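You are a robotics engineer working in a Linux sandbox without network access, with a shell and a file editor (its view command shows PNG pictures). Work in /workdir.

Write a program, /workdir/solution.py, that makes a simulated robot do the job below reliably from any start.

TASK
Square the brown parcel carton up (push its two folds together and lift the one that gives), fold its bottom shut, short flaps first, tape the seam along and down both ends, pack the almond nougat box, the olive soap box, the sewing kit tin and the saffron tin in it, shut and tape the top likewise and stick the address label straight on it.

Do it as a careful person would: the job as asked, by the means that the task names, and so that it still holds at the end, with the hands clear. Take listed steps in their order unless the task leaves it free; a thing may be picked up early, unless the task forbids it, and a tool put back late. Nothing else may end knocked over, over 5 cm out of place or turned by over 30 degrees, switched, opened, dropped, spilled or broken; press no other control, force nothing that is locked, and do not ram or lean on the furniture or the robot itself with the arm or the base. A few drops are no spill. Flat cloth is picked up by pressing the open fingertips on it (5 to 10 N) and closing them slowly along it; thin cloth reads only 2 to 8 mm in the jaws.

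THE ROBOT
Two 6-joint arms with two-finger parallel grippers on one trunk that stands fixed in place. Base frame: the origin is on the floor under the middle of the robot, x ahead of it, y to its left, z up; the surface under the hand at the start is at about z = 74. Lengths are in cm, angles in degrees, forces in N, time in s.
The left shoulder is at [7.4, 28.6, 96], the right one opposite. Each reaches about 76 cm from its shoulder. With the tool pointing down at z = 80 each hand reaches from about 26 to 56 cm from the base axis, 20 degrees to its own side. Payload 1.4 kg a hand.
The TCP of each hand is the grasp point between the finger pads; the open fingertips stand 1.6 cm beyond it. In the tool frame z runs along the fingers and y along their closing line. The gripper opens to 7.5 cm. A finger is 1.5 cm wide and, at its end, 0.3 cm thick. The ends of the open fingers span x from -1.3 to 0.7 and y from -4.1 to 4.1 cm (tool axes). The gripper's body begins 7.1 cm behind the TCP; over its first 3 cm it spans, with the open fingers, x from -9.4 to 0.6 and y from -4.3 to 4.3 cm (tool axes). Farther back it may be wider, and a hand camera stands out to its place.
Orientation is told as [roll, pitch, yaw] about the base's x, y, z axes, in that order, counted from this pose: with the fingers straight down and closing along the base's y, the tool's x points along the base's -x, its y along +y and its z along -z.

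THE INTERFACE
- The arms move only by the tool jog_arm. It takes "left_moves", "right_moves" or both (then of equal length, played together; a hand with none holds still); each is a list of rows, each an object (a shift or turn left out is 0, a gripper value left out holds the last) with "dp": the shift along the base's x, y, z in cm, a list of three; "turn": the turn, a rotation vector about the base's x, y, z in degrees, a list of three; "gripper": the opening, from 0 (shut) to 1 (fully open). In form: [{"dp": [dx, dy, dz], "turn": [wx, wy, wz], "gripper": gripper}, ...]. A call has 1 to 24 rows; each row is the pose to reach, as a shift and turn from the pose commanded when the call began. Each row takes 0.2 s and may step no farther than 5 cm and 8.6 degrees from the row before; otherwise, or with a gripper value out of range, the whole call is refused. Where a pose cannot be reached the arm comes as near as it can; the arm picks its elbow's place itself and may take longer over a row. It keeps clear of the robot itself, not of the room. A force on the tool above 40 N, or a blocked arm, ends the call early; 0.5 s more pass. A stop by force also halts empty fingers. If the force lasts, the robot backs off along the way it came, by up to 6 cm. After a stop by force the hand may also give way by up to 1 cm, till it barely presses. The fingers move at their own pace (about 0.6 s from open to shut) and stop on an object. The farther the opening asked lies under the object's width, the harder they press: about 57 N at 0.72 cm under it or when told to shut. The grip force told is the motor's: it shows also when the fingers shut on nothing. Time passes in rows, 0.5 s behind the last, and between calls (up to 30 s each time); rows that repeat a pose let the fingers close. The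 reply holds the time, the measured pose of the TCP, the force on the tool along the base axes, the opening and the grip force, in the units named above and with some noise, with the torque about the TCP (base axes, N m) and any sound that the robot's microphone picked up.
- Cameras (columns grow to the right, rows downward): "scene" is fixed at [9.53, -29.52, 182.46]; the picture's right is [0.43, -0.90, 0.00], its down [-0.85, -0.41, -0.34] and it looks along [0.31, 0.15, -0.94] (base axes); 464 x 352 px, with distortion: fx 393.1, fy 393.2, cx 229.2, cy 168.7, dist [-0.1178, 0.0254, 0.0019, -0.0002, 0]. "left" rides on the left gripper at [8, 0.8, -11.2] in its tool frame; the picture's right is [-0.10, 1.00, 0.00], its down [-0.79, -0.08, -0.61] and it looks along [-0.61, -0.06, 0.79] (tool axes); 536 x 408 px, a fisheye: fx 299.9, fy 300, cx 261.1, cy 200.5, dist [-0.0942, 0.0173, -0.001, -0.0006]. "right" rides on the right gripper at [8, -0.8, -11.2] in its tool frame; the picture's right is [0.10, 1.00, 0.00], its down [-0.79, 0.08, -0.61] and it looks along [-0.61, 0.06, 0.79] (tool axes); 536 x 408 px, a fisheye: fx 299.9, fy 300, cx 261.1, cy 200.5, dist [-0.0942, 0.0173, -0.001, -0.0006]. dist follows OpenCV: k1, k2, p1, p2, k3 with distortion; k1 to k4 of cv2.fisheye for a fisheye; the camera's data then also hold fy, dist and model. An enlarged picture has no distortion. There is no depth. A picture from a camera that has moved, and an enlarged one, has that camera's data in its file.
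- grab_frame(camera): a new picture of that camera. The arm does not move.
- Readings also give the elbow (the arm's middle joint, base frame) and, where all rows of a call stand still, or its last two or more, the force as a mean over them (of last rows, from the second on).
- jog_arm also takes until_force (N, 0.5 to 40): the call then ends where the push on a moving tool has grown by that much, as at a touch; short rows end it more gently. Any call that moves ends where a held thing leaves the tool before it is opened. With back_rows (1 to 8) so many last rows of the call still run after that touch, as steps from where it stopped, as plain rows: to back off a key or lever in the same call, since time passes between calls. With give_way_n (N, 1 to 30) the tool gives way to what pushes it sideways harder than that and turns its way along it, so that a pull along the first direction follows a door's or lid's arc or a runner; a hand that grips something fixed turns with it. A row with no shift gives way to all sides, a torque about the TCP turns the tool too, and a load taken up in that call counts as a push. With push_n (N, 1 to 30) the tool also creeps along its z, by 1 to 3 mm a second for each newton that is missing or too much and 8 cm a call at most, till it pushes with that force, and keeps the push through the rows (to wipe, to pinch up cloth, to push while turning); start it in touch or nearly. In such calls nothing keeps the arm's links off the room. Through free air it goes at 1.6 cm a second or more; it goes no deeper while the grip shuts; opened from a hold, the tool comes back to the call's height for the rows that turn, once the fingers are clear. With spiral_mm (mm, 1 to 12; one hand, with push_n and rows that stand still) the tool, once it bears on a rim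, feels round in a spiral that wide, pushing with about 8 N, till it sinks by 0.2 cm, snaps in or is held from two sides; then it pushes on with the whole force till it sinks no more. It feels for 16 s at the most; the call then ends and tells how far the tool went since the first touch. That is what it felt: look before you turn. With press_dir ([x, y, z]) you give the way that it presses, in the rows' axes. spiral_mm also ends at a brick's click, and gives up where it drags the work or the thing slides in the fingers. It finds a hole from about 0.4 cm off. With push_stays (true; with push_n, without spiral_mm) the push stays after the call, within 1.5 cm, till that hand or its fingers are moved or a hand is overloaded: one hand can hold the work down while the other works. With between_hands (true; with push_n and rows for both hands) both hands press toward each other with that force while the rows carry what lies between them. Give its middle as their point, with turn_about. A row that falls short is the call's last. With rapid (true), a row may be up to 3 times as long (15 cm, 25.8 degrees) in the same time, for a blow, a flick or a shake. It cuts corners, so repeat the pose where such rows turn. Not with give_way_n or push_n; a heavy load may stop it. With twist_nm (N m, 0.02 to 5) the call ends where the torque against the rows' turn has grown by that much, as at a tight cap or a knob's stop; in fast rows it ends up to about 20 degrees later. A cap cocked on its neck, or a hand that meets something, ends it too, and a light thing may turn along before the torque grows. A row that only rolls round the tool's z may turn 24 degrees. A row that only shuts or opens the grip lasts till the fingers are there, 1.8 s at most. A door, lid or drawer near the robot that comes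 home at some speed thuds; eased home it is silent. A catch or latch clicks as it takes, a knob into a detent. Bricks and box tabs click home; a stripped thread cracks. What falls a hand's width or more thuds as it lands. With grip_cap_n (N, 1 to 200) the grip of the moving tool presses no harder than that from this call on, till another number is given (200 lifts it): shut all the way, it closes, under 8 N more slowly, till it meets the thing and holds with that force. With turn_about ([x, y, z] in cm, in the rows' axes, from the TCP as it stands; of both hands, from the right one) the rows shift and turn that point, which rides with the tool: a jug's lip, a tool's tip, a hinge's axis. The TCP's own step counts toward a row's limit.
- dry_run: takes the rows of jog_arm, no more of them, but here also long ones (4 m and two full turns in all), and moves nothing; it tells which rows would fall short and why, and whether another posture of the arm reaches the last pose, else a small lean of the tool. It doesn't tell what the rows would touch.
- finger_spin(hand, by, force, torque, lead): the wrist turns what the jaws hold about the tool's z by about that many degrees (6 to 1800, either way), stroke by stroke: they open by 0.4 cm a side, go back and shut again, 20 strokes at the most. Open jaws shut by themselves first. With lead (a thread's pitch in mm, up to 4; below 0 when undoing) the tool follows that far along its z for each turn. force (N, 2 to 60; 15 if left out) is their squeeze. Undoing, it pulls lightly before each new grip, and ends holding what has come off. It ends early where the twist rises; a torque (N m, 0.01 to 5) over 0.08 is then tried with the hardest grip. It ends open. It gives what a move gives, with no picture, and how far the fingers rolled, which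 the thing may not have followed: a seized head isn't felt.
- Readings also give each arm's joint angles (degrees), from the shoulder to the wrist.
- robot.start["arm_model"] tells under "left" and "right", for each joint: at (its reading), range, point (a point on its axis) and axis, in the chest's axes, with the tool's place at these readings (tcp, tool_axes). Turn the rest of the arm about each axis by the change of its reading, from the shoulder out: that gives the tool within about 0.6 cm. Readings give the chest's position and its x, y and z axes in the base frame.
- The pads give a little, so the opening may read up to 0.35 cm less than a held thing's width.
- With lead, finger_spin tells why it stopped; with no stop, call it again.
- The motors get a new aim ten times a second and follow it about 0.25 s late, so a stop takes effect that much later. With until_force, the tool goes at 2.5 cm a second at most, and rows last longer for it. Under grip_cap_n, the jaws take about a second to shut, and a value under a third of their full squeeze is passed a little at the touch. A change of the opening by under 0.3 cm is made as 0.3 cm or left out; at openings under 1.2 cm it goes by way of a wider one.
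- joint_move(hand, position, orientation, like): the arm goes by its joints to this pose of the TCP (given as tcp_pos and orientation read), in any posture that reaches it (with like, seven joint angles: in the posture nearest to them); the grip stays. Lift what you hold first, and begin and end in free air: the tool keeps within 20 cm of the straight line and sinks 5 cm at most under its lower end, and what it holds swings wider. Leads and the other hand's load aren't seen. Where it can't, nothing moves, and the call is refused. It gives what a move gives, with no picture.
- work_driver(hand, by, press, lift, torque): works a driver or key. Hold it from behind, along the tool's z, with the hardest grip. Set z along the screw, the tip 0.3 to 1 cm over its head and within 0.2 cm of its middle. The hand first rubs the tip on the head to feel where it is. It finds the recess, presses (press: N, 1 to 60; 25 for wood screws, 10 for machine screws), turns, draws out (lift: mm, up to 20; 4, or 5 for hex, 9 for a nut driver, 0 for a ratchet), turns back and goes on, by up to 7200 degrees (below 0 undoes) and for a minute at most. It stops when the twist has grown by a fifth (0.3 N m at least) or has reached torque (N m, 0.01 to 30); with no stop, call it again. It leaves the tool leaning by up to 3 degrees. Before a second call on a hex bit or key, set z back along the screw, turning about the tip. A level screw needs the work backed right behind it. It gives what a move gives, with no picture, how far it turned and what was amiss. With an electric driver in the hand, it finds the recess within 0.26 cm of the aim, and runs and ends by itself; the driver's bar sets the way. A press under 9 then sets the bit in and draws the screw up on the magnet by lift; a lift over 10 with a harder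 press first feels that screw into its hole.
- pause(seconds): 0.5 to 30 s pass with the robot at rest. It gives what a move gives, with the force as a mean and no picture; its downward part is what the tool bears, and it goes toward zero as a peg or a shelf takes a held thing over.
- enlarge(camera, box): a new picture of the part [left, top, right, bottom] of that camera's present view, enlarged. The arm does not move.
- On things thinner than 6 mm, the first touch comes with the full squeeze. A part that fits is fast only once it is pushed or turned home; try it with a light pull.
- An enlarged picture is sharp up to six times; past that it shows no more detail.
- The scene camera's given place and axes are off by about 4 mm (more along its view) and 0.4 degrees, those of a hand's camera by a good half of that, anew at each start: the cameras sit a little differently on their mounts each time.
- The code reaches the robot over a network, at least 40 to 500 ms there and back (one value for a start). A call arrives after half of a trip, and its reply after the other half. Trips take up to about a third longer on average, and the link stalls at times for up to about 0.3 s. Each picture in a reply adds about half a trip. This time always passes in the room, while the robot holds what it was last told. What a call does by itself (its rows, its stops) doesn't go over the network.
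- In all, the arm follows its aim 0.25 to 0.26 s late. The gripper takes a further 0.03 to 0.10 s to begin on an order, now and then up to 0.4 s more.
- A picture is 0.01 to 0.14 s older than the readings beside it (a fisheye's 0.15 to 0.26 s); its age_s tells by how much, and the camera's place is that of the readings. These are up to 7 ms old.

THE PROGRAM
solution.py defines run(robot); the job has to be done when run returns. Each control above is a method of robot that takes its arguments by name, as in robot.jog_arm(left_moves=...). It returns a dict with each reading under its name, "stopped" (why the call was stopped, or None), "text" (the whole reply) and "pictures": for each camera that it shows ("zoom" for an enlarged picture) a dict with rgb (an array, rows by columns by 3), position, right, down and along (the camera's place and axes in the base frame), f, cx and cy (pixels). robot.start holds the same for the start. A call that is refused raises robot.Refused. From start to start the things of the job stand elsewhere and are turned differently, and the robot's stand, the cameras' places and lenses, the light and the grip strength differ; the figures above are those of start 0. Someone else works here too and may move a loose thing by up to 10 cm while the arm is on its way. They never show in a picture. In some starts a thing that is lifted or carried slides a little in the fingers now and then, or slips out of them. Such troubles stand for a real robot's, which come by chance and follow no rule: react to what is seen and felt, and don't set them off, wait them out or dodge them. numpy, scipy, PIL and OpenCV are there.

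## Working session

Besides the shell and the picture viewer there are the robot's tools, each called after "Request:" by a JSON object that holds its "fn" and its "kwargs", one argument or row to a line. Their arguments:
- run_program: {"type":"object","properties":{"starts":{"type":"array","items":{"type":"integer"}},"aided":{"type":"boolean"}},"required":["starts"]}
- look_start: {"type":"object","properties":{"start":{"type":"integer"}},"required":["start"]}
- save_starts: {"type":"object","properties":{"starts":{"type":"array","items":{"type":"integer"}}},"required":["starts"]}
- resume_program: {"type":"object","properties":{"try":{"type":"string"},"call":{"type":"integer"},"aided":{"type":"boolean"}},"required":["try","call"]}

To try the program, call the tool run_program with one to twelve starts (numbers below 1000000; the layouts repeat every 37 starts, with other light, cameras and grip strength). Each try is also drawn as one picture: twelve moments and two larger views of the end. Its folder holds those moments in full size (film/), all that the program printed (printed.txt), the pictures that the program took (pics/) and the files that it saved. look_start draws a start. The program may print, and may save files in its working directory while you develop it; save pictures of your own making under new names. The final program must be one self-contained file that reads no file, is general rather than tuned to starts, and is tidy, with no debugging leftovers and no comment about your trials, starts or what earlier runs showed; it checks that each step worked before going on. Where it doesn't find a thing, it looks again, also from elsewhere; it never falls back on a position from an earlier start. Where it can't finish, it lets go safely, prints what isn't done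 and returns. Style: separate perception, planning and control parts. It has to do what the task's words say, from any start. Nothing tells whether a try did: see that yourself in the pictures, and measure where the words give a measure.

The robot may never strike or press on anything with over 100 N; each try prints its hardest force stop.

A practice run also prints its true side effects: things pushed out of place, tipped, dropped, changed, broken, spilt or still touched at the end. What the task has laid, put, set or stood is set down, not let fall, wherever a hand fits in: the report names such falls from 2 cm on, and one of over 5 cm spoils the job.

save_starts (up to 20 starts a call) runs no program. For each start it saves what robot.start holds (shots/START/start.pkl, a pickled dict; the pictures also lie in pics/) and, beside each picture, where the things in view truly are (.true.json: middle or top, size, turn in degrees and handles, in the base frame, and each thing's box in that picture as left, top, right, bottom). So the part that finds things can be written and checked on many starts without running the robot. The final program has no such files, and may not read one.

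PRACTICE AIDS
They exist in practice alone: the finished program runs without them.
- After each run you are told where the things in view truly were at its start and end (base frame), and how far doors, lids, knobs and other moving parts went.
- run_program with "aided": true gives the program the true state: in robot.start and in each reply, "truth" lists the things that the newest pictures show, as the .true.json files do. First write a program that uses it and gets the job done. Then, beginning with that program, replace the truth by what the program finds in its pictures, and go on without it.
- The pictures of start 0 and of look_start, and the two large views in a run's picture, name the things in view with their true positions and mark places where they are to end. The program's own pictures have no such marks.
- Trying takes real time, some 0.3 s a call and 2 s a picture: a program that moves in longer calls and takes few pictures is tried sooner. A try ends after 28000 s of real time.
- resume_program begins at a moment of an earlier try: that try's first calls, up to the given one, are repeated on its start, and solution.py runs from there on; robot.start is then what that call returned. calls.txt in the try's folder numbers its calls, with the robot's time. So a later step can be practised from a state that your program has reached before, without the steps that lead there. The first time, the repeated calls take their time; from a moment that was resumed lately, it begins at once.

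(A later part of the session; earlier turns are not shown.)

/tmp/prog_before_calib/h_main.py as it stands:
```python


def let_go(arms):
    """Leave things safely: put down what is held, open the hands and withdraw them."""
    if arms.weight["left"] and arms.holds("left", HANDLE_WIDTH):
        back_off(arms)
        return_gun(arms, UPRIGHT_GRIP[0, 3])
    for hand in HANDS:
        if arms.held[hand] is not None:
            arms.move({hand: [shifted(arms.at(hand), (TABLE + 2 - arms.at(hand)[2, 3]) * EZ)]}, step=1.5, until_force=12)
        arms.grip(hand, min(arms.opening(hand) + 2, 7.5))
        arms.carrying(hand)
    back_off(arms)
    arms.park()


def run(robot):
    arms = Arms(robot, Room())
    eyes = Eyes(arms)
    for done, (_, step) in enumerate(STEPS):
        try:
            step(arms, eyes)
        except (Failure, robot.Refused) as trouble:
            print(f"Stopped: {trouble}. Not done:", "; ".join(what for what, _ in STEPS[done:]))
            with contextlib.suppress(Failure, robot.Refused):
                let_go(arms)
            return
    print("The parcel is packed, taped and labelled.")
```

```bash
cd /workdir && cat prog/e_control.py prog/h_main.py
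```

```text
# ======================================================================================
# Control
# ======================================================================================

def other(hand):
    return HANDS[hand == "left"]


def together(commands):
    """A list of commands for both hands as a way for each."""
    return {hand: [command[hand] for command in commands] for hand in commands[0]}


class Arms:
    """Moves the two arms and keeps track of what they were last told."""

    def __init__(self, robot, room):
        self.robot, self.room = robot, room
        self.state = dict(robot.start)
        BIAS.update(dict.fromkeys(HANDS, UNBIASED))
        self.aim = {hand: self.at(hand) for hand in HANDS}
        self.held = dict.fromkeys(HANDS)
        self.weight = dict.fromkeys(HANDS)
        self.rests = {hand: rest_pose(hand) for hand in HANDS}
        self.heard = []

    def reading(self, hand):
        R = Rotation.from_euler("xyz", self.state[hand + "_orientation"], degrees=True).as_matrix()
        return pose(self.state[hand + "_tcp_pos"], R @ TOOL_DOWN)

    def at(self, hand):
        return as_true(hand, self.reading(hand))

    def allow_for(self, biases):
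        """From now on, reckon with these biases of the arms."""
        self.aim = {hand: as_true(hand, as_read(hand, self.aim[hand]), biases[hand]) for hand in HANDS}
        BIAS.update(biases)

    def fingertip(self, hand):
        return apply(self.at(hand), FINGER_END.mean(axis=0))

    def span(self):
        return np.linalg.norm(self.fingertip("left") - self.fingertip("right"))

    def opening(self, hand):
        return self.state[hand + "_opening"]

    def force(self, hand):
        return vec(*self.state[hand + "_ft_force"])

    def body(self, hand, opening=None, tips=True):
        return Body(hand, self.opening(hand) if opening is None else opening, self.held[hand], tips)

    def obstacles(self, hand=None, without=()):
        """The room and, if a hand is named, the other arm as it stands."""
        balls = None if hand is None else self.body(other(hand)).at(self.at(other(hand)))
        return Obstacles(self.room.blocks(without), balls)

    def call(self, name, **arguments):
        reply = getattr(self.robot, name)(**arguments)
        self.state.update(reply)
        self.heard += [sound.strip() for sound in (reply.get("heard") or "").split(",") if sound.strip()]
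        return reply

    def look(self, camera):
        return Camera(self.call("grab_frame", camera=camera)["pictures"][camera])

    def enlarge(self, camera, box):
        return Camera(self.call("enlarge", camera=camera, box=[int(b) for b in box])["pictures"]["zoom"])

    def wait(self, seconds):
        while seconds >= 0.5:
            self.call("pause", seconds=min(seconds, 30))
            seconds -= 30

    def bearing(self, hand, T, loads=()):
        """The command that holds the hand at T with what it carries, and with these further loads."""
        carried = [] if self.weight[hand] is None else [(self.weight[hand][0] * EZ, apply(T, self.weight[hand][1]))]
        return exerting(hand, T, carried + list(loads))

    def play(self, rows, grip=None, **options):
        """Send rows of poses, as many for each hand. Returns None, or why the arms stopped short."""
        for first in range(0, len(next(iter(rows.values()))), 24):
            moves = {}
            for hand, poses in rows.items():
                A, *read = (as_read(hand, T) for T in (self.aim[hand], *poses[first:first + 24]))
                jaws = {"gripper": grip[hand] / 7.5} if grip and hand in grip else {}
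                moves[hand + "_moves"] = [dict(dp=(T - A)[:3, 3].tolist(), turn=rotvec((T @ inv(A))[:3, :3]).tolist(), **jaws)
                                          for T in read]
            reply = self.call("jog_arm", **moves, **options)
            stop = reply["stopped"] or next((key for key in reply if "out of reach" in key), None)
            for hand, poses in rows.items():
                self.aim[hand] = self.bearing(hand, self.at(hand)) if stop else poses[first:first + 24][-1]
            if stop:
                return stop
        return None

    def move(self, ways, step=3.0, turn=6.0, hold=1, grip=None, **options):
        """Go through way points, a list for each hand, on straight lines and in step with each other."""
        rows = {hand: [] for hand in ways}
        last = {hand: self.aim[hand] for hand in ways}
        for k in range(max(len(way) for way in ways.values())):
            goal = {hand: within_reach(hand, way[min(k, len(way) - 1)]) for hand, way in ways.items()}
            count = max(1, *(math.ceil(max(d / step, a / turn) - 1e-6) for d, a in
                             (apart(last[hand], goal[hand]) for hand in ways)))
            for hand in ways:
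                rows[hand] += [blend(last[hand], goal[hand], (i + 1) / count) for i in range(count)]
            last = goal
        return self.play({hand: rows[hand] + [last[hand]] * hold for hand in ways}, grip, **options)

    def grip(self, hand, opening, force=200, hold=2):
        self.move({hand: [self.aim[hand]]}, hold=hold, grip={hand: opening}, grip_cap_n=force)

    def holds(self, hand, width):
        """Whether the jaws stand as they would on a thing this wide."""
        return max(width - 0.45, width / 2) < self.opening(hand) < width + 0.45

    def carrying(self, hand, balls=None, weight=None):
        """Note the shape and the weight (N, and where it acts) of what a hand has taken up, or that it is empty."""
        self.held[hand], self.weight[hand] = balls, weight

    def park(self, *hands):
        goals = {hand: self.rests[hand] for hand in hands or HANDS if apart(self.aim[hand], self.rests[hand])[0] > 2}
        if goals:
            self.travel(goals)

    def travel(self, goals, grip=None, without=()):
        """Bring hands to these poses through free air, round whatever is in the way."""
        for attempt in range(3):
            stop = None
            for ways in self.schedule(goals, grip or {}, without):
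                ways = {hand: [self.bearing(hand, arm_frames(hand, q)[-1]) for q in way] for hand, way in ways.items()}
                slow = any(self.weight[hand] for hand in ways)
                stop = stop or self.move(ways, step=3.5 if slow else 4.3, turn=5.0 if slow else 7.5, grip=grip)
            if stop is None or all(np.less(apart(self.bearing(hand, self.at(hand)), T), (3, 9)).all()
                                   or np.less(apart(self.at(hand), T), (3, 9)).all() for hand, T in goals.items()):
                return self.true_up(goals)
        raise Failure("an arm cannot get to where it is needed")

    def true_up(self, goals):
        """In free air: take up what the readings still differ from these poses."""
        gaps = {hand: apart(self.at(hand), T) for hand, T in goals.items()}
        astray = [hand for hand, (distance, angle) in gaps.items() if distance > 0.7 or angle > 2.5]
        for hand in astray:
            self.aim[hand] = self.bearing(hand, self.at(hand))
        if astray:
            self.move({hand: [self.bearing(hand, goals[hand])] for hand in astray})

    def schedule(self, goals, grip, without):
        """Joint rows for the hands: together if they stay apart, else one after the other."""
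        bodies = {hand: self.body(hand, max(self.opening(hand), grip.get(hand, 0))) for hand in HANDS}
        blocks, plans = self.room.blocks(without), []
        for order in itertools.permutations(goals):
            stands, ways, worst = {hand: self.at(hand) for hand in HANDS}, {}, 0.0
            for hand in order:
                obstacles = Obstacles(blocks, bodies[other(hand)].at(stands[other(hand)]))
                nodes, lack = route(bodies[hand], stands[hand], goals[hand], obstacles)
                ways[hand] = [q for qa, qb in zip(nodes, nodes[1:]) for q in joint_line(qa, qb, 6.5) + [qb]][:-1]
                stands[hand], worst = goals[hand], max(worst, lack)
            plans.append((worst, ways))
            if worst < 0.3:
                break
        ways = min(plans, key=lambda plan: plan[0])[1]
        if len(ways) == 2:
            count = max(len(way) for way in ways.values())
            even = {hand: [way[math.ceil((k + 1) * len(way) / count) - 1] for k in range(count)]
                    for hand, way in ways.items()}
            if all(arms_gap(bodies["left"].at_joints(a), bodies["right"].at_joints(b)) > 2
                   for a, b in zip(even["left"], even["right"])):
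                return [even]
        return [{hand: way} for hand, way in ways.items()]


def let_go(arms, eyes):
    """Leave things safely: put down what is held, open the hands and withdraw them."""
    if arms.weight["left"] and arms.holds("left", HANDLE_WIDTH):
        back_off(arms)
        return_gun(arms, eyes, UPRIGHT_GRIP)
    for hand in HANDS:
        if arms.held[hand] is not None:
            arms.move({hand: [shifted(arms.at(hand), (TABLE + 2 - arms.at(hand)[2, 3]) * EZ)]}, step=1.5, until_force=12)
        arms.grip(hand, min(arms.opening(hand) + 2, 7.5))
        arms.carrying(hand)
    back_off(arms)
    arms.park()


def run(robot):
    arms = Arms(robot, Room())
    eyes = Eyes(arms)
    for done, (_, step) in enumerate(STEPS):
        try:
            step(arms, eyes)
        except (Failure, robot.Refused) as trouble:
            print(f"Stopped: {trouble}. Not done:", "; ".join(what for what, _ in STEPS[done:]))
            with contextlib.suppress(Failure, robot.Refused):
                let_go(arms, eyes)
            return
    print("The parcel is packed, taped and labelled.")
```

```bash
cd /workdir && cat prog/d_strokes.py
```

```text
def around(room, carton, without=(), balls=None):
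    """Obstacles with the carton at another place or folded otherwise."""
    return Obstacles(room.blocks(("carton", *without)) + carton.blocks(without), balls)


def tool_options(yaw=0.0, lean=10.0, side=0.0):
    """Tool orientations as (cost, rotation); the nearer to the one named, the cheaper."""
    return [(abs(dy) / 120 + abs(dl) / 80 + abs(ds) / 80, down(yaw + dy, lean + dl, side + ds))
            for dy in (0, -15, 15, -30, 30, -50, 50, -75, 75) for dl in (0, -15, 15, 30, 45)
            for ds in (0, -10, 10, -25, 25, -45, 45) if abs(side + ds) <= 65 and lean + dl <= 80]


CAMERA_PLACE = vec(8, 0, -11.2)


def viewing(target, distance, bearing, pitch, pan=0.0):
    """TCP pose whose camera sees the target, past the fingertips, from this distance, bearing and pitch."""
    along = heading(bearing) * cosd(pitch) - EZ * sind(pitch)
    R = down(bearing + pan, 72 - pitch)
    return pose(np.asarray(target, float) - distance * along - R @ CAMERA_PLACE, R)


def plan_viewing(room, hand, target, distance, pitch=65, bearing=None):
    """A pose for looking at the target that the arm can take, from as near this pitch and bearing as may be."""
    obstacles = Obstacles(room.blocks())
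    bearing = yaw_of(target - ARM_FOOT[hand]) if bearing is None else bearing
    options = [(abs(turn) / 60 + abs(steeper) / 30 + abs(pan) / 50, (bearing + turn, pitch + steeper, pan))
               for turn in (0, -15, 15, -30, 30, -45, 45) for steeper in (0, -10, 10, -20, -30) for pan in (0, -20, 20, -40, 40)]
    return viewing(target, distance, *best_of(Body(hand, 7.5), options, lambda view: [(viewing(target, distance, *view), obstacles)], 2.5)[0])


def plan_inspection(room, hand, balls, count=7):
    """Poses in postures as unlike as may be, in the order of a short tour, from which a hand's camera sees the flat carton."""
    target, body = room.poses["flat"][:3, 3], Body(hand)
    obstacles = Obstacles(room.blocks() + [span((20, -90, 60), (120, 90, TABLE + 4))], balls)
    postures = []
    for turn, pitch, distance, roll in itertools.product(range(-90, 91, 15), (42, 55, 70, 84), (27, 34, 43), range(-120, 121, 20)):
        T = viewing(target, distance, yaw_of(target - ARM_FOOT[hand]) + turn, pitch)
        q, spare = joints_for(hand, turn_about(target, target - apply(T, CAMERA_PLACE), roll) @ T)
        if spare > 5 and -40 < q[0] < 95 and abs(q[4] - 90) < 70 and body.room(q, obstacles) > 5:
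            postures.append(q)
    if len(postures) < count:
        raise Failure("the flat carton lies out of the arms' reach")
    places, chosen, tour = np.multiply(postures, (2, 2, 2, 1, 1, 0.7)), [0], [joints_for(hand, rest_pose(hand))[0]]
    while len(chosen) < count:
        chosen.append(np.argmax(cdist(places, places[chosen]).min(axis=1)))
    while chosen:
        chosen.sort(key=lambda k: np.abs(postures[k] - tour[-1]).max())
        tour.append(postures[chosen.pop(0)])
    return [arm_frames(hand, q)[-1] for q in tour[1:]]


# --------------------------------------------------------------------------------------
# Squaring the flat carton up
# --------------------------------------------------------------------------------------

def opened(left, angle):
    """The right fold of a carton that lies with its left fold here and is opened by this angle."""
    return left + vec(0, -24 - 17 * cosd(angle), 17 * sind(angle) + 0.5)


def reaching(hand, point, yaw=0.0, side=0.0, least=6.0):
    """Fingers as nearly down as the arm allows with its fingertips at this point."""
    leans = least + np.arange(0, 54, 2.0)
    spares = [min(reach(hand, tip_at(point, down(yaw, lean, side))), 9.0) for lean in leans]
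    return down(yaw, leans[np.argmax(spares)], side)


def squeezing(left, right, force, yaw=0.0, leans=(0, 0), down_forces=(2, 0)):
    """Commands that push the folds at these points together. A corner of the left fingertip leads, level with the fold's hinge."""
    way, commands = unit(right - left), {}
    for hand, fold, lean, bearing, (least, twist) in zip(HANDS, (left, right), leans, down_forces, ((10, 12), (6, 0))):
        point = fold + 0.4 * MIRROR[hand] * way
        T = tip_at(point, reaching(hand, point, yaw, MIRROR[hand] * lean, least) @ rot(EZ, twist))
        commands[hand] = pressing(hand, T, -MIRROR[hand] * force * way - bearing * EZ, point)
    return commands


def beside_folds(flat, offset, z):
    """Poses with the fingertips just outside the flat carton's folds, off their middles by offset."""
    left = apply(flat, (offset, FLAT / 2 + 1.3, z))
    return squeezing(left, left - (FLAT + 2.6) * flat[:3, 1], 0, yaw_of(flat[:3, 0]), down_forces=(0, 0))


def plan_fold_hold(room, flat):
    """How far off the middle of the folds the fingers find most room."""
    obstacles = Obstacles(room.blocks(("table", "flat")))
    return max((0, -1.5, 1.5, -3, 3), key=lambda offset: -abs(offset) / 6 + min(1.0, *(
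        margin(Body(hand), [(T, obstacles)]) for hand, T in beside_folds(flat, offset, 0).items())))


def unfolding(left, angle, force):
    """Commands that follow the carton as it opens; the right hand ends by pressing its corner over."""
    right = opened(left, angle)
    way = unit(right - left)
    behind = left + 0.4 * EY + np.interp(angle, (35, 50), (0, 1.3)) * EZ
    R = reaching("right", right, 0, np.interp(angle, (28, 50, 100, 150), (-8, 3, -35, -35)), 8 + min(angle, 100) / 10)
    return {"left": pressing("left", tip_at(behind, reaching("left", behind, 0, -np.interp(angle, (40, 100), (35, 48)))),
                             force * way - np.interp(angle, (30, 40), (1.5, 0)) * EZ, behind),
            "right": pressing("right", pose(right - R @ vec(-0.3, 0.6, 0), R),
                              -force * way - np.interp(angle, (80, 100), (0, 3)) * EZ, right)}


def squaring_places(room):
    """Where the left fold lies while the carton is popped open, and while it is pressed over."""
    obstacles = Obstacles(room.blocks(("table", "flat")))

    def rating(x, y, outline):
        section = np.vstack([np.linspace(a, b, 6) for a, b in zip(outline, outline[1:])])
        balls = np.array([(x + dx, y + dy, TABLE + z, 0) for dy, z in section for dx in np.linspace(-13.5, 13.5, 7)])
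        return min(obstacles.gap(balls), 2.5) - max(room.near_edge + 6 - x, 0)

    xs, ys = np.arange(34.0, 50), np.arange(-12.0, 24)
    over, popping = [(12, 12), (0, 0), (-24, 0), (-34, 12)], [(9, 5), (4, 0), (0, 0), (-24, 0), (-42, 6)]
    x, end = max(itertools.product(xs, ys), key=lambda p: rating(*p, over) - abs(p[0] - 43) / 8 - abs(p[1] - 12) / 15)
    start = max(ys[ys < end + 9], key=lambda y: rating(x, y, popping) - abs(y - 18) / 15)
    return vec(x, start, TABLE), vec(x, end, TABLE)


# --------------------------------------------------------------------------------------
# Moving the carton
# --------------------------------------------------------------------------------------

def glide(carton, place, count):
    """The carton on its way to another place, always just on the table."""
    return [carton.moved(between) for between in np.linspace(carton.place, place, count)]


def flap_hold(carton, slant, along, flip, tip=0.0, off=0.0):
    """TCP pose at the far upper flap; the hand may slant along the flap and tip outward from it."""
    R = rot(EY, tip) @ tool_axes(-cosd(slant) * EZ - sind(slant) * EY, flip * EX)
    return carton.flap_frame("far", 0) @ pose((0, along, FLAP - 2.3 - max(tip, 0) / 30 + off), R)


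def plan_carry(room, cartons):
    """The hand that holds the far flap, and its poses before, at and after these placings of the carton."""
    obstacles = [around(room, carton) for carton in cartons]
    tilts = [carton.place[3] for carton in cartons]

    def poses(grip, first, last):
        tips = [max(first + tilts[0] - tilt, 0) + last * max(tilt / 30 - 2, 0) for tilt in tilts]
        return ([flap_hold(cartons[0], *grip, tips[0], 6.5)] + [flap_hold(c, *grip, tip) for c, tip in zip(cartons, tips)]
                + [flap_hold(cartons[-1], *grip, last, 6.0)])

    options = [(abs(slant) / 150 + abs(along) / 12 + first / 150 - last / 40, ((slant, along, flip), first, last))
               for slant in range(-60, 61, 10) for along in (0, 3, -3) for flip in (1, -1)
               for first in ((12, 24, 36) if tilts[0] < 45 else (0,)) for last in (0, -12)]
    choice, _ = best_of(Body("right", 6.0), options,
                        lambda choice: list(zip(poses(*choice), [obstacles[0], *obstacles, obstacles[-1]])), 1.4)
    return poses(*choice)


def end_hold(hand, R, middle, yaw, force, out=0.0):
    """Command that sets the shut fingertips on an end wall. The hand turns half as far as the carton."""
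    inward = MIRROR[hand] * heading(yaw + 90)
    point = middle - inward * (LONG / 2 + 0.1 + out)
    return pressing(hand, touching(point, rot(EZ, yaw / 2) @ R, inward), force * inward + 0.04 * force * EZ, point)


def plan_end_holds(room, stations):
    """A function for both hands' commands that hold the carton by its ends at these (middle, carton) stations."""
    obstacles = [around(room, carton) for _, carton in stations]
    axes = {hand: best_of(Body(hand, tips=False), tool_options(0, 10, MIRROR[hand] * 55), lambda R: [
        (end_hold(hand, R, middle, carton.yaw, 0, out), each)
        for (middle, carton), each in zip(stations, obstacles) for out in (0, 3)], 1.2)[0] for hand in HANDS}
    return lambda *station: {hand: end_hold(hand, axes[hand], *station) for hand in HANDS}


def outline(carton):
    """Balls along the edges of the carton's walls and flaps."""
    return np.vstack([placed(T, np.array([(0, a * half[1], b * half[2], 0) for a in np.linspace(-1, 1, 7) for b in (-1, 1)]))
                      for T, half in carton.blocks()])


def free_place(room, carton, room_wanted):
    """The place near this carton's that leaves it this much room on the table."""
    obstacles, balls = Obstacles(room.blocks(("table", "carton"))), outline(carton)

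    def rating(shift):
        overhang = max(room.near_edge + 9 - carton.place[0] - shift[0], 0)
        return min(obstacles.gap(balls + vec(*shift, 0, 0)), room_wanted) - overhang - np.hypot(*shift) / 5

    return carton.place + vec(*max(itertools.product(range(-6, 7), repeat=2), key=rating), 0, 0)


# --------------------------------------------------------------------------------------
# Folding flaps
# --------------------------------------------------------------------------------------

def crease_force(side, angle, rest=-5.0):
    """The force near a flap's tip that bends it to this angle, if left alone it stands at rest."""
    torque = np.interp(angle, (12, 90), (2.1, 2.45)) * (LONG + SHORT - SIDES[side][1])
    return torque * np.clip((angle - rest) / (17 if rest < 10 else 28), 0, 1) / np.interp(angle, (50, 100), (7.2, 6.3))


def pointing(carton, side, turn, skew, lean):
    """Tool orientation at a flap: turned about the fingers, skewed along the crease and leaning inward."""
    inward = -carton.outward(side)
    return rot(np.cross(inward, EZ), lean) @ rot(inward, skew) @ down(yaw_of(inward) + turn)


def creasing(carton, hand, side, style, angle, force=0.0, low=False):
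    """Command to press on a flap at this angle, near its tip or low. The style is an early and a late pointing."""
    early, late = np.reshape(style, (2, 3))
    turn, skew, lean = early + np.interp(angle, (15, 85), (0, 1)) * (late - early)
    lean -= np.interp(angle, (90, 150), (0, max(lean - 12, 0)))
    frame = carton.flap_frame(side, angle)
    point = apply(frame, (CARD / 2, 0, 4.0 if low else np.interp(angle, (50, 100), (7.2, 6.3))))
    T = touching(point, pointing(carton, side, turn, skew, lean), -frame[:3, 0])
    return pressing(hand, T, -force * frame[:3, 0] + 0.3 * (0 < angle < 80) * frame[:3, 2], point)


def plan_creasing(room, sides, first, last):
    """A style for each hand with which the two fold their flaps from one angle to the other."""
    carton = room.carton
    stations = [(first, False), (max(first, 5), first < 10), (15, False)] + [(a, False) for a in np.linspace(50, last, 4)]
    blocks = [room.blocks(sides.values() if angle > 0 else ()) for angle, _ in stations]

    def cost(hand, style):
        flank = apply(inv(carton.flap_frame(sides[hand], 5)) @ creasing(carton, hand, sides[hand], 2 * style, 5, 0, True),
                      finger_balls(0, False)[:, :3])
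        rubs = np.maximum(0.3 - flank[flank[:, 2] < FLAP + 1, 0], 0).max(initial=0)
        return abs(style[0]) / 200 + abs(style[1]) / 90 + (45 - style[2]) / 120 + 2 * rubs

    styles = list(itertools.product(range(-100, 101, 20), (0, -12, 12, -25, 25, -40, 40), (45, 35, 22)))
    options, plans = {hand: [(cost(hand, style), style) for style in styles] for hand in HANDS}, []
    for order in (HANDS, HANDS[::-1]):
        beyond = -2.5 * SIDES[sides[order[0]]][0]
        parting = placed(carton.T, np.array([(*beyond + along * np.cross(beyond, EZ) + (TOP + up) * EZ, 0)
                                             for along in range(-3, 4) for up in range(6, 21, 2)]))
        chosen, least, balls = {}, 99.0, [parting] * len(stations)
        for hand in order:
            def poses(style, share):
                return [creasing(carton, hand, sides[hand], style, angle, share * crease_force(sides[hand], angle), low)
                        for angle, low in stations]

            def stroke(style, part):
                return list(zip(poses(style, 0.25), obstacles))[part] + list(zip(poses(style, 1), fellows))[part]

            body, obstacles = Body(hand, tips=False), [Obstacles(each) for each in blocks]
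            fellows = [Obstacles(room.things["table"], each) for each in balls]
            early = best_of(body, options[hand], lambda style: stroke(2 * style, slice(3)))[0]
            lates = [(abs(turn) / 250 + abs(turn - early[0]) / 300 + abs(skew) / 90 + abs(35 - lean) / 150, early + (turn, skew, lean))
                     for turn in range(early[0] - 60, early[0] + 61, 20) for skew in (0, -12, 12, -25, 25) for lean in (45, 35, 15, 0)]
            chosen[hand], spare = best_of(body, lates, lambda style: stroke(style, slice(3, None)))
            least, balls = min(least, spare + (hand == order[0])), [body.at(T) for T in poses(chosen[hand], 1)]
        plans.append((least, chosen))
    return max(plans, key=lambda plan: plan[0])[1]


def twisting(carton, hand, side, grip, angle, torque=0.0, off=0.0):
    """Command to pinch a flap and turn it in. The grip is (slant, along, lever, flip)."""
    slant, along, lever, flip = grip
    frame = carton.flap_frame(side, angle)
    out, on, up = frame[:3, :3].T
    T = pose(apply(frame, (0, along, lever)), tool_axes(sind(slant) * on - cosd(slant) * up, flip * out)) @ pose((0, 0, -off))
    return exerting(hand, T, [(torque * out, frame[:3, 3]), (-torque * out, frame[:3, 3] + up), (-torque / 20 * EZ, frame[:3, 3])])


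def plan_twisting(room, hand, side, last, balls):
    """The grip on a flap that keeps the hand clear of the room and of the other arm."""
    stations = [(angle, off, around(room, room.carton.folded(**{side: angle}), (), balls))
                for angle, off in ((0, 5), (0, 0), (30, 0), (last, 0), (0.6 * last, 5))]
    width = LONG + SHORT - SIDES[side][1]
    options = [(abs(slant) / 200 + abs(share) / 3 + abs(6.5 - lever) / 3, (slant, share * width, lever, flip))
               for slant in (*range(-90, -39, 10), *range(-35, 36, 5), *range(40, 91, 10))
               for share in (0, -0.12, 0.12, -0.24, 0.24, -0.35, 0.35) for lever in (7, 6, 5) for flip in (1, -1)
               if FLAP - lever + 1.6 * cosd(slant) > 3]
    return best_of(Body(hand, 3.6), options, lambda grip: [
        (twisting(room.carton, hand, side, grip, angle, off=off), obstacles) for angle, off, obstacles in stations], 1.7)[0]


def holding(carton, style, force=0.0):
    """Command for the left hand to keep the left short flap under the long ones."""
    frame = carton.flap_frame("left", 100)
    return pushing("left", apply(frame, (CARD / 2, 0, style[3])), pointing(carton, "left", *style[:3]), -frame[:3, 0], force)


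def plan_holding(room, last):
    """The style of that hold which leaves most room to the long flaps as they are turned in."""
    stages = [around(room, room.carton.folded(near=angle, far=angle), ("left", "right")) for angle in (0, 30, last)]
    options = [(abs(turn) / 200 + abs(skew) / 100 + abs(lean - 35) / 100 + (6 - lever) / 8, (turn, skew, lean, lever))
               for turn in range(-60, 61, 15) for skew in (0, -10, 10) for lean in (10, 20, 35, 45, 55) for lever in (6, 4.5)]
    return best_of(Body("left", tips=False), options, lambda style: [(holding(room.carton, style), each) for each in stages])[0]


# --------------------------------------------------------------------------------------
# Taping. The tape runs along the carton's -y: up the first wall, over the top, down the last wall
# --------------------------------------------------------------------------------------

UPRIGHT_GRIP = pose((-9.6, -1.3, 0.2), rot(EY, -6))


def at_handle(point, yaw, lean=0.0, force=0.0):
    """Command for the left hand at the gun's handle, leaning at least this far and bearing this force."""
    return pressing("left", pose(point, reaching("left", point - EZ, yaw, 0, lean)), force * EZ)


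# Stations of the roller: (along, drop below the top, face, the gun's tilt, force, distance off the surface)
FIRST_WALL, ON_TOP, LAST_WALL = -90, 0, 90
OVER_FIRST, ABOVE_FIRST = (-END - 1, 0, ON_TOP, -5, 0, 7), (-END, -3, FIRST_WALL, -40, 0, 2.5)
BEFORE_FIRST, ON_FIRST = (-END, 5.5, FIRST_WALL, -41, 0, 2.5), (-END, 5.5, FIRST_WALL, -44, 5)
UP_FIRST_WALL = [(-END, 0.5, FIRST_WALL, -43, 5), (-END, -1, FIRST_WALL, -42, 4.5), (-END, -2.8, FIRST_WALL, -38, 3)]
ONTO_TOP, MIDWAY = (1.8 - END, 0, ON_TOP, -33), (-3, 0, ON_TOP, -22, 6)
SECOND_HALF = [(3, 0, ON_TOP, 5, 6), (9, 0, ON_TOP, 36, 6), (END + 0.1, 0, ON_TOP, 44, 5)]
OFF_TOP = [(END + 0.6, 0, ON_TOP, 44, 0, 0.5), (END, -1.5, LAST_WALL, 41, 0, 2)]
BEFORE_LAST, WITHDRAWN = (END, 3.2, LAST_WALL, 41, 0, 2), (-8, 0, ON_TOP, -8, 0, 7)
DOWN_LAST_WALL = [(END, 3.2, LAST_WALL, 47, 0, 0.3)] + [(END, drop, LAST_WALL, 47, 5) for drop in (3.2, 0.9, 5.5)]
CUT = [(END, 5, LAST_WALL, 26, 4), (END, 4, LAST_WALL, 28, 0, 2.5), (END, -9, LAST_WALL, 15, 0, 2.5)]
FIRST_LEG = [OVER_FIRST, BEFORE_FIRST, ON_FIRST, UP_FIRST_WALL[-1], (*ONTO_TOP, 6), MIDWAY]
LAST_LEG = [MIDWAY, *SECOND_HALF, OFF_TOP[-1], BEFORE_LAST, *DOWN_LAST_WALL[::3], CUT[-1]]


def seam_station(carton, along, drop, face, tilt, force=0.0, off=0.0):
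    """Gun pose with the roller on the seam's line, and the force with which it presses there."""
    ahead = -carton.T[:3, 1]
    normal = cosd(face) * EZ + sind(face) * ahead
    centre = apply(carton.T, (0, -along, TOP - drop)) + (ROLLER_RADIUS + off) * normal
    x, y = -cosd(tilt) * EZ - sind(tilt) * ahead, -cosd(tilt) * ahead + sind(tilt) * EZ
    return pose(centre, np.column_stack([x, y, np.cross(x, y)])) @ pose(-ROLLER), -force * normal


def rolling(carton, grip, *station):
    """Command for the left hand, which holds the gun with this grip, to press the roller on at a station."""
    gun, push = seam_station(carton, *station)
    return exerting("left", gun @ grip, [(GUN_WEIGHT * EZ, apply(gun, GUN_MIDDLE)), (push, apply(gun, ROLLER))])


def seam_hold(carton, along, style, force=0.0, off=0.0):
    """Command for the open right hand to press both long flaps down."""
    turn, lean = style
    R = rot(carton.T[:3, 0], lean) @ down(carton.yaw + 90 + turn)
    return pushing("right", apply(carton.T, (0, -along, TOP + off)), R, -EZ, force)


def edge_hold(carton, along, R, force=0.0, off=0.0):
    """Command for the shut right hand to hold the carton down beside the tape."""
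    return pushing("right", apply(carton.T, (SHORT / 2 - 2, -along, TOP + off)), R, -EZ, force)


def gun_arm(grip):
    return Body("left", HANDLE_WIDTH, placed(inv(grip), GUN_BODY), tips=False)


def gun_sweep(carton, grip, stations):
    """Balls of the left arm and the gun at these stations, and of the arm as it is commanded there."""
    gun, bare = gun_arm(grip), Body("left", HANDLE_WIDTH)
    return np.vstack([gun.at(seam_station(carton, *station)[0] @ grip) for station in stations]
                     + [bare.at(rolling(carton, grip, *station)) for station in stations])


def plan_taping(room, carton, grip):
    """How the right hand holds the shut carton for the first and for the last leg of the tape."""
    first, last = (Obstacles(room.blocks(("carton",)), gun_sweep(carton, grip, leg)) for leg in (FIRST_LEG, LAST_LEG))
    options = [(abs(along - 3) / 8 + abs(lean - 30) / 80 + abs(turn) / 400, (along, (turn, lean)))
               for along in (1, 3, 5, 7) for lean in (0, 15, 30, 45) for turn in (0, 180)]
    seam = best_of(Body("right", 7.5), options, lambda hold: [
        (seam_hold(carton, *hold, force, off), first) for force, off in ((0, 8), (0, 0), (12, 0))])[0]
    options = [(cost + abs(along) / 12, (along, R)) for along in (0, -4, 4, 7) for cost, R in tool_options(20, 20, 45)]
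    edge = best_of(Body("right"), options, lambda hold: [
        (edge_hold(carton, *hold, force, off), last) for force, off in ((0, 3), (0, 0), (12, 0))])[0]
    return seam, edge


class Workplace:
    """Rates places at which the carton, with its lower flaps as given, could be folded and taped."""

    def __init__(self, room, lower):
        gripping = block(room.poses["gun"] @ pose(HANDLE + 14 * EZ), (20, 11, 20))
        self.standing = Obstacles(room.blocks(("table", "carton")) + [gripping])
        self.taping, self.arm = Obstacles(room.blocks(("carton", "gun"))), gun_arm(UPRIGHT_GRIP)
        self.edges, self.lower = outline(Carton((0, 0, 0, 90), 60, lower)), lower

    def spares(self, place):
        """The room (cm) that is left in each of several respects."""
        ends = (BEFORE_FIRST, ON_FIRST, ABOVE_FIRST, OFF_TOP[-1], BEFORE_LAST, DOWN_LAST_WALL[-1], CUT[-1])
        yield self.standing.gap(placed(level(*place[:2], 0, place[2]), self.edges)) - 0.5
        carton = Carton(place, 90, self.lower)
        for station in ends:
            yield margin(self.arm, [(seam_station(carton, *station)[0] @ UPRIGHT_GRIP, self.taping)]) - 0.5
            yield reach("left", rolling(carton, UPRIGHT_GRIP, *station)) / 3
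        if self.lower:
            yield 1 + min(reach("right", T) for T in stowing(carton, *SLOTS[SEWING])) / 4
        sweep = gun_sweep(carton, UPRIGHT_GRIP, LAST_LEG[3:-1])
        yield max(arms_gap(sweep, Body("right").at(edge_hold(carton, *hold, 12))) - 0.6
                  for hold in ((-4, down(35, 25, 65)), (4, down(35, 25, 65)), (7, down(35, 40, 45))))


def work_spot(room, lower):
    """Where the carton, with its lower flaps as given, has most room to be folded and taped."""
    spares = Workplace(room, lower).spares

    def cost(place):
        x, y, yaw, _ = place
        overhang = max(room.near_edge + 13 - x, 0)
        return overhang / 3 + abs(x - 42) / 8 + max(x - 44, 0) / 8 + abs(y - 2) / 20 + abs(yaw + 46) / 40

    score, best = -99.0, None
    for place in sorted(itertools.product(range(37, 50), range(-10, 13), range(-61, -30, 3), [90]), key=cost):
        rating = 1.5 - cost(place)
        if rating <= score:
            break
        for spare in spares(place):
            rating = min(rating, spare - cost(place))
            if rating <= score:
                break
        if rating > score:
            score, best = rating, vec(*place)
    return best


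# --------------------------------------------------------------------------------------
# Packing: two stacks, which leave the right short flap room to be folded well over
# --------------------------------------------------------------------------------------

# Where the hand lets go in the carton (across, along, above the floor, lean), and how far off its middle it may hold the good
SLOTS = {NOUGAT: (-4.0, 1.7, 0, 16), SOAP: (3.8, 1.7, 0, 16), SEWING: (-3.8, 1.9, 2.6, 15), SAFFRON: (3.7, 1.7, 3.4, 15)}
HOLDS = {NOUGAT: (0, -1, -2, -3), SOAP: (0, 1, -1, -2), SEWING: (0, -1, -2), SAFFRON: (0, -1)}


def good_grip(good, size, along, lean, turn=0.0, tilt=0.0):
    """TCP pose at a good, off its middle by along; the hand may be turned against it and tilted sideways."""
    frame = good @ pose((0, 0, 2.0 - size[2] / 2), rot(EZ, 180 * (abs(turn) > 90))) @ pose((0, along, 0))
    return frame @ pose(R=rot(EZ, wrap(turn, 180)) @ rot(EY, tilt) @ down(90, lean))


def stowing(carton, across, along, height, lean):
    """TCP poses above, on the way to and at a slot. The hand enters amid the flaps, tilted away from the wall."""
    amid = 0.17 * lean - 0.9
    return [carton.T @ pose((x, y, z + 3.35 - WALL / 2), rot(EY, -14 * np.sign(across)) @ down(90, tipped))
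            for x, y, z, tipped in ((0.4 * across, 2, 20.5, 28), (0.4 * across, amid, 12, lean),
                                    (0.7 * across, amid, 6 + height / 2, lean), (across, along, 3.5 + height * 0.7, lean),
                                    (across, along, height, lean))]


def plan_fetching(room, name):
    """Poses above and at a good with a grip that suits its slot."""
    size, good, obstacles = GOODS[name], room.poses[name], Obstacles(room.blocks((name, "table")))
    options = [(rank / 8 + abs(more) / 40 + abs(tilt) / 25 + abs(wrap(turn, 180)) / 40, (along, SLOTS[name][3] + more, turn, tilt))
               for rank, along in enumerate(HOLDS[name]) for more in (0, 10, -10, -18, 20, 30)
               for turn in (0, 180, 25, -25, 155, -155) for tilt in (0, -12, 12)]

    def fetching(choice):
        return [shifted(good_grip(good, size, *choice), up * EZ) for up in (6.5, 0)]

    return fetching(best_of(Body("right", 7.5), options, lambda choice: [(T, obstacles) for T in fetching(choice)], 1.0)[0])


# --------------------------------------------------------------------------------------
# Labelling
# --------------------------------------------------------------------------------------

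def label_grip(label, turn, flip, pitch, twist=0.0):
    """TCP pose with the jaws above and below the label's free end, from its right side by turn."""
    R = rot(EY, pitch) @ rot(EX, -twist) @ tool_axes(heading(turn), flip * EZ)
    return label @ tip_at((1.5 - LABEL[0] / 2, -1.5 * sind(turn), 0), R)


def label_place(carton, side):
    """Where the label is to lie: on a long flap, along the seam."""
    return carton.T @ pose((side * (SHORT - LABEL[1] - 1.6) / 2, 0, TOP + CARD), rot(EZ, -90))


def laying(place, turn, flip, pitch, twist, height):
    """TCP pose with the label's far end at its place and the pinched end this high."""
    length = LABEL[0] - 1.5
    ahead = length - math.sqrt(length ** 2 - min(height, 7) ** 2)
    return label_grip(place @ pose((ahead, 0, height)), turn, flip, pitch, twist)


def plan_labelling(room):
    """A grip (turn, flip) on the label, the hand's tilt at the feeder, and the flap and the tilt for laying it."""
    label, body, obstacles, plans = room.poses["label"], Body("left", 4.5), Obstacles(room.blocks()), []
    for grip in itertools.product((0, 20, 35, 50, 65), (1, -1)):
        options = [(pitch / 45 + abs(twist) / 30, (pitch, twist)) for pitch in (0, 10, 20, 30, 40) for twist in (0, 10, 20)]
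        tilt, first = best_of(body, options, lambda tilt: [
            (shifted(label_grip(label, *grip, *tilt), up * EZ - back * label[:3, 0]), obstacles) for up, back in ((0.5, 2), (0.5, 4), (11, 0))], 1.0)
        options = [(abs(pitch - 30) / 60 + abs(twist) / 20 + side / 10, (side, pitch, twist))
                   for side in (-1, 1) for pitch in (20, 30, 40, 50) for twist in (0, 10)]
        lay, last = best_of(Body("left", 1.0, tips=False), options, lambda lay: [
            (laying(label_place(room.carton, lay[0]), *grip, *lay[1:], height), obstacles) for height in (9, 1.2)], 0.8)
        plans.append((min(first, 1.0) + 3 * min(last, 0.2) - tilt[0] / 45 - tilt[1] / 30 - grip[0] / 200, grip, tilt, lay))
    return max(plans)[1:]


def smoothing(place, R, x, y, force=0.0, off=0.0):
    """Command for the shut right hand to press on the label at this point of it."""
    return pushing("right", apply(place, (x, y, off)), R, -EZ, force)


def plan_smoothing(room, place, balls):
    """The right hand's orientation for pressing the label on while the left hand still holds its end."""
    beside, alone = Obstacles(room.blocks(), balls), Obstacles(room.blocks())
    return best_of(Body("right", tips=False), tool_options(20, 15, 25), lambda R: [
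        (smoothing(place, R, 9, 0, 0, 6), beside), (smoothing(place, R, 3.5, 0), beside),
        (smoothing(place, R, -4.5, 3), alone), (smoothing(place, R, -4.5, -3), alone)], 1.0)[0]
```

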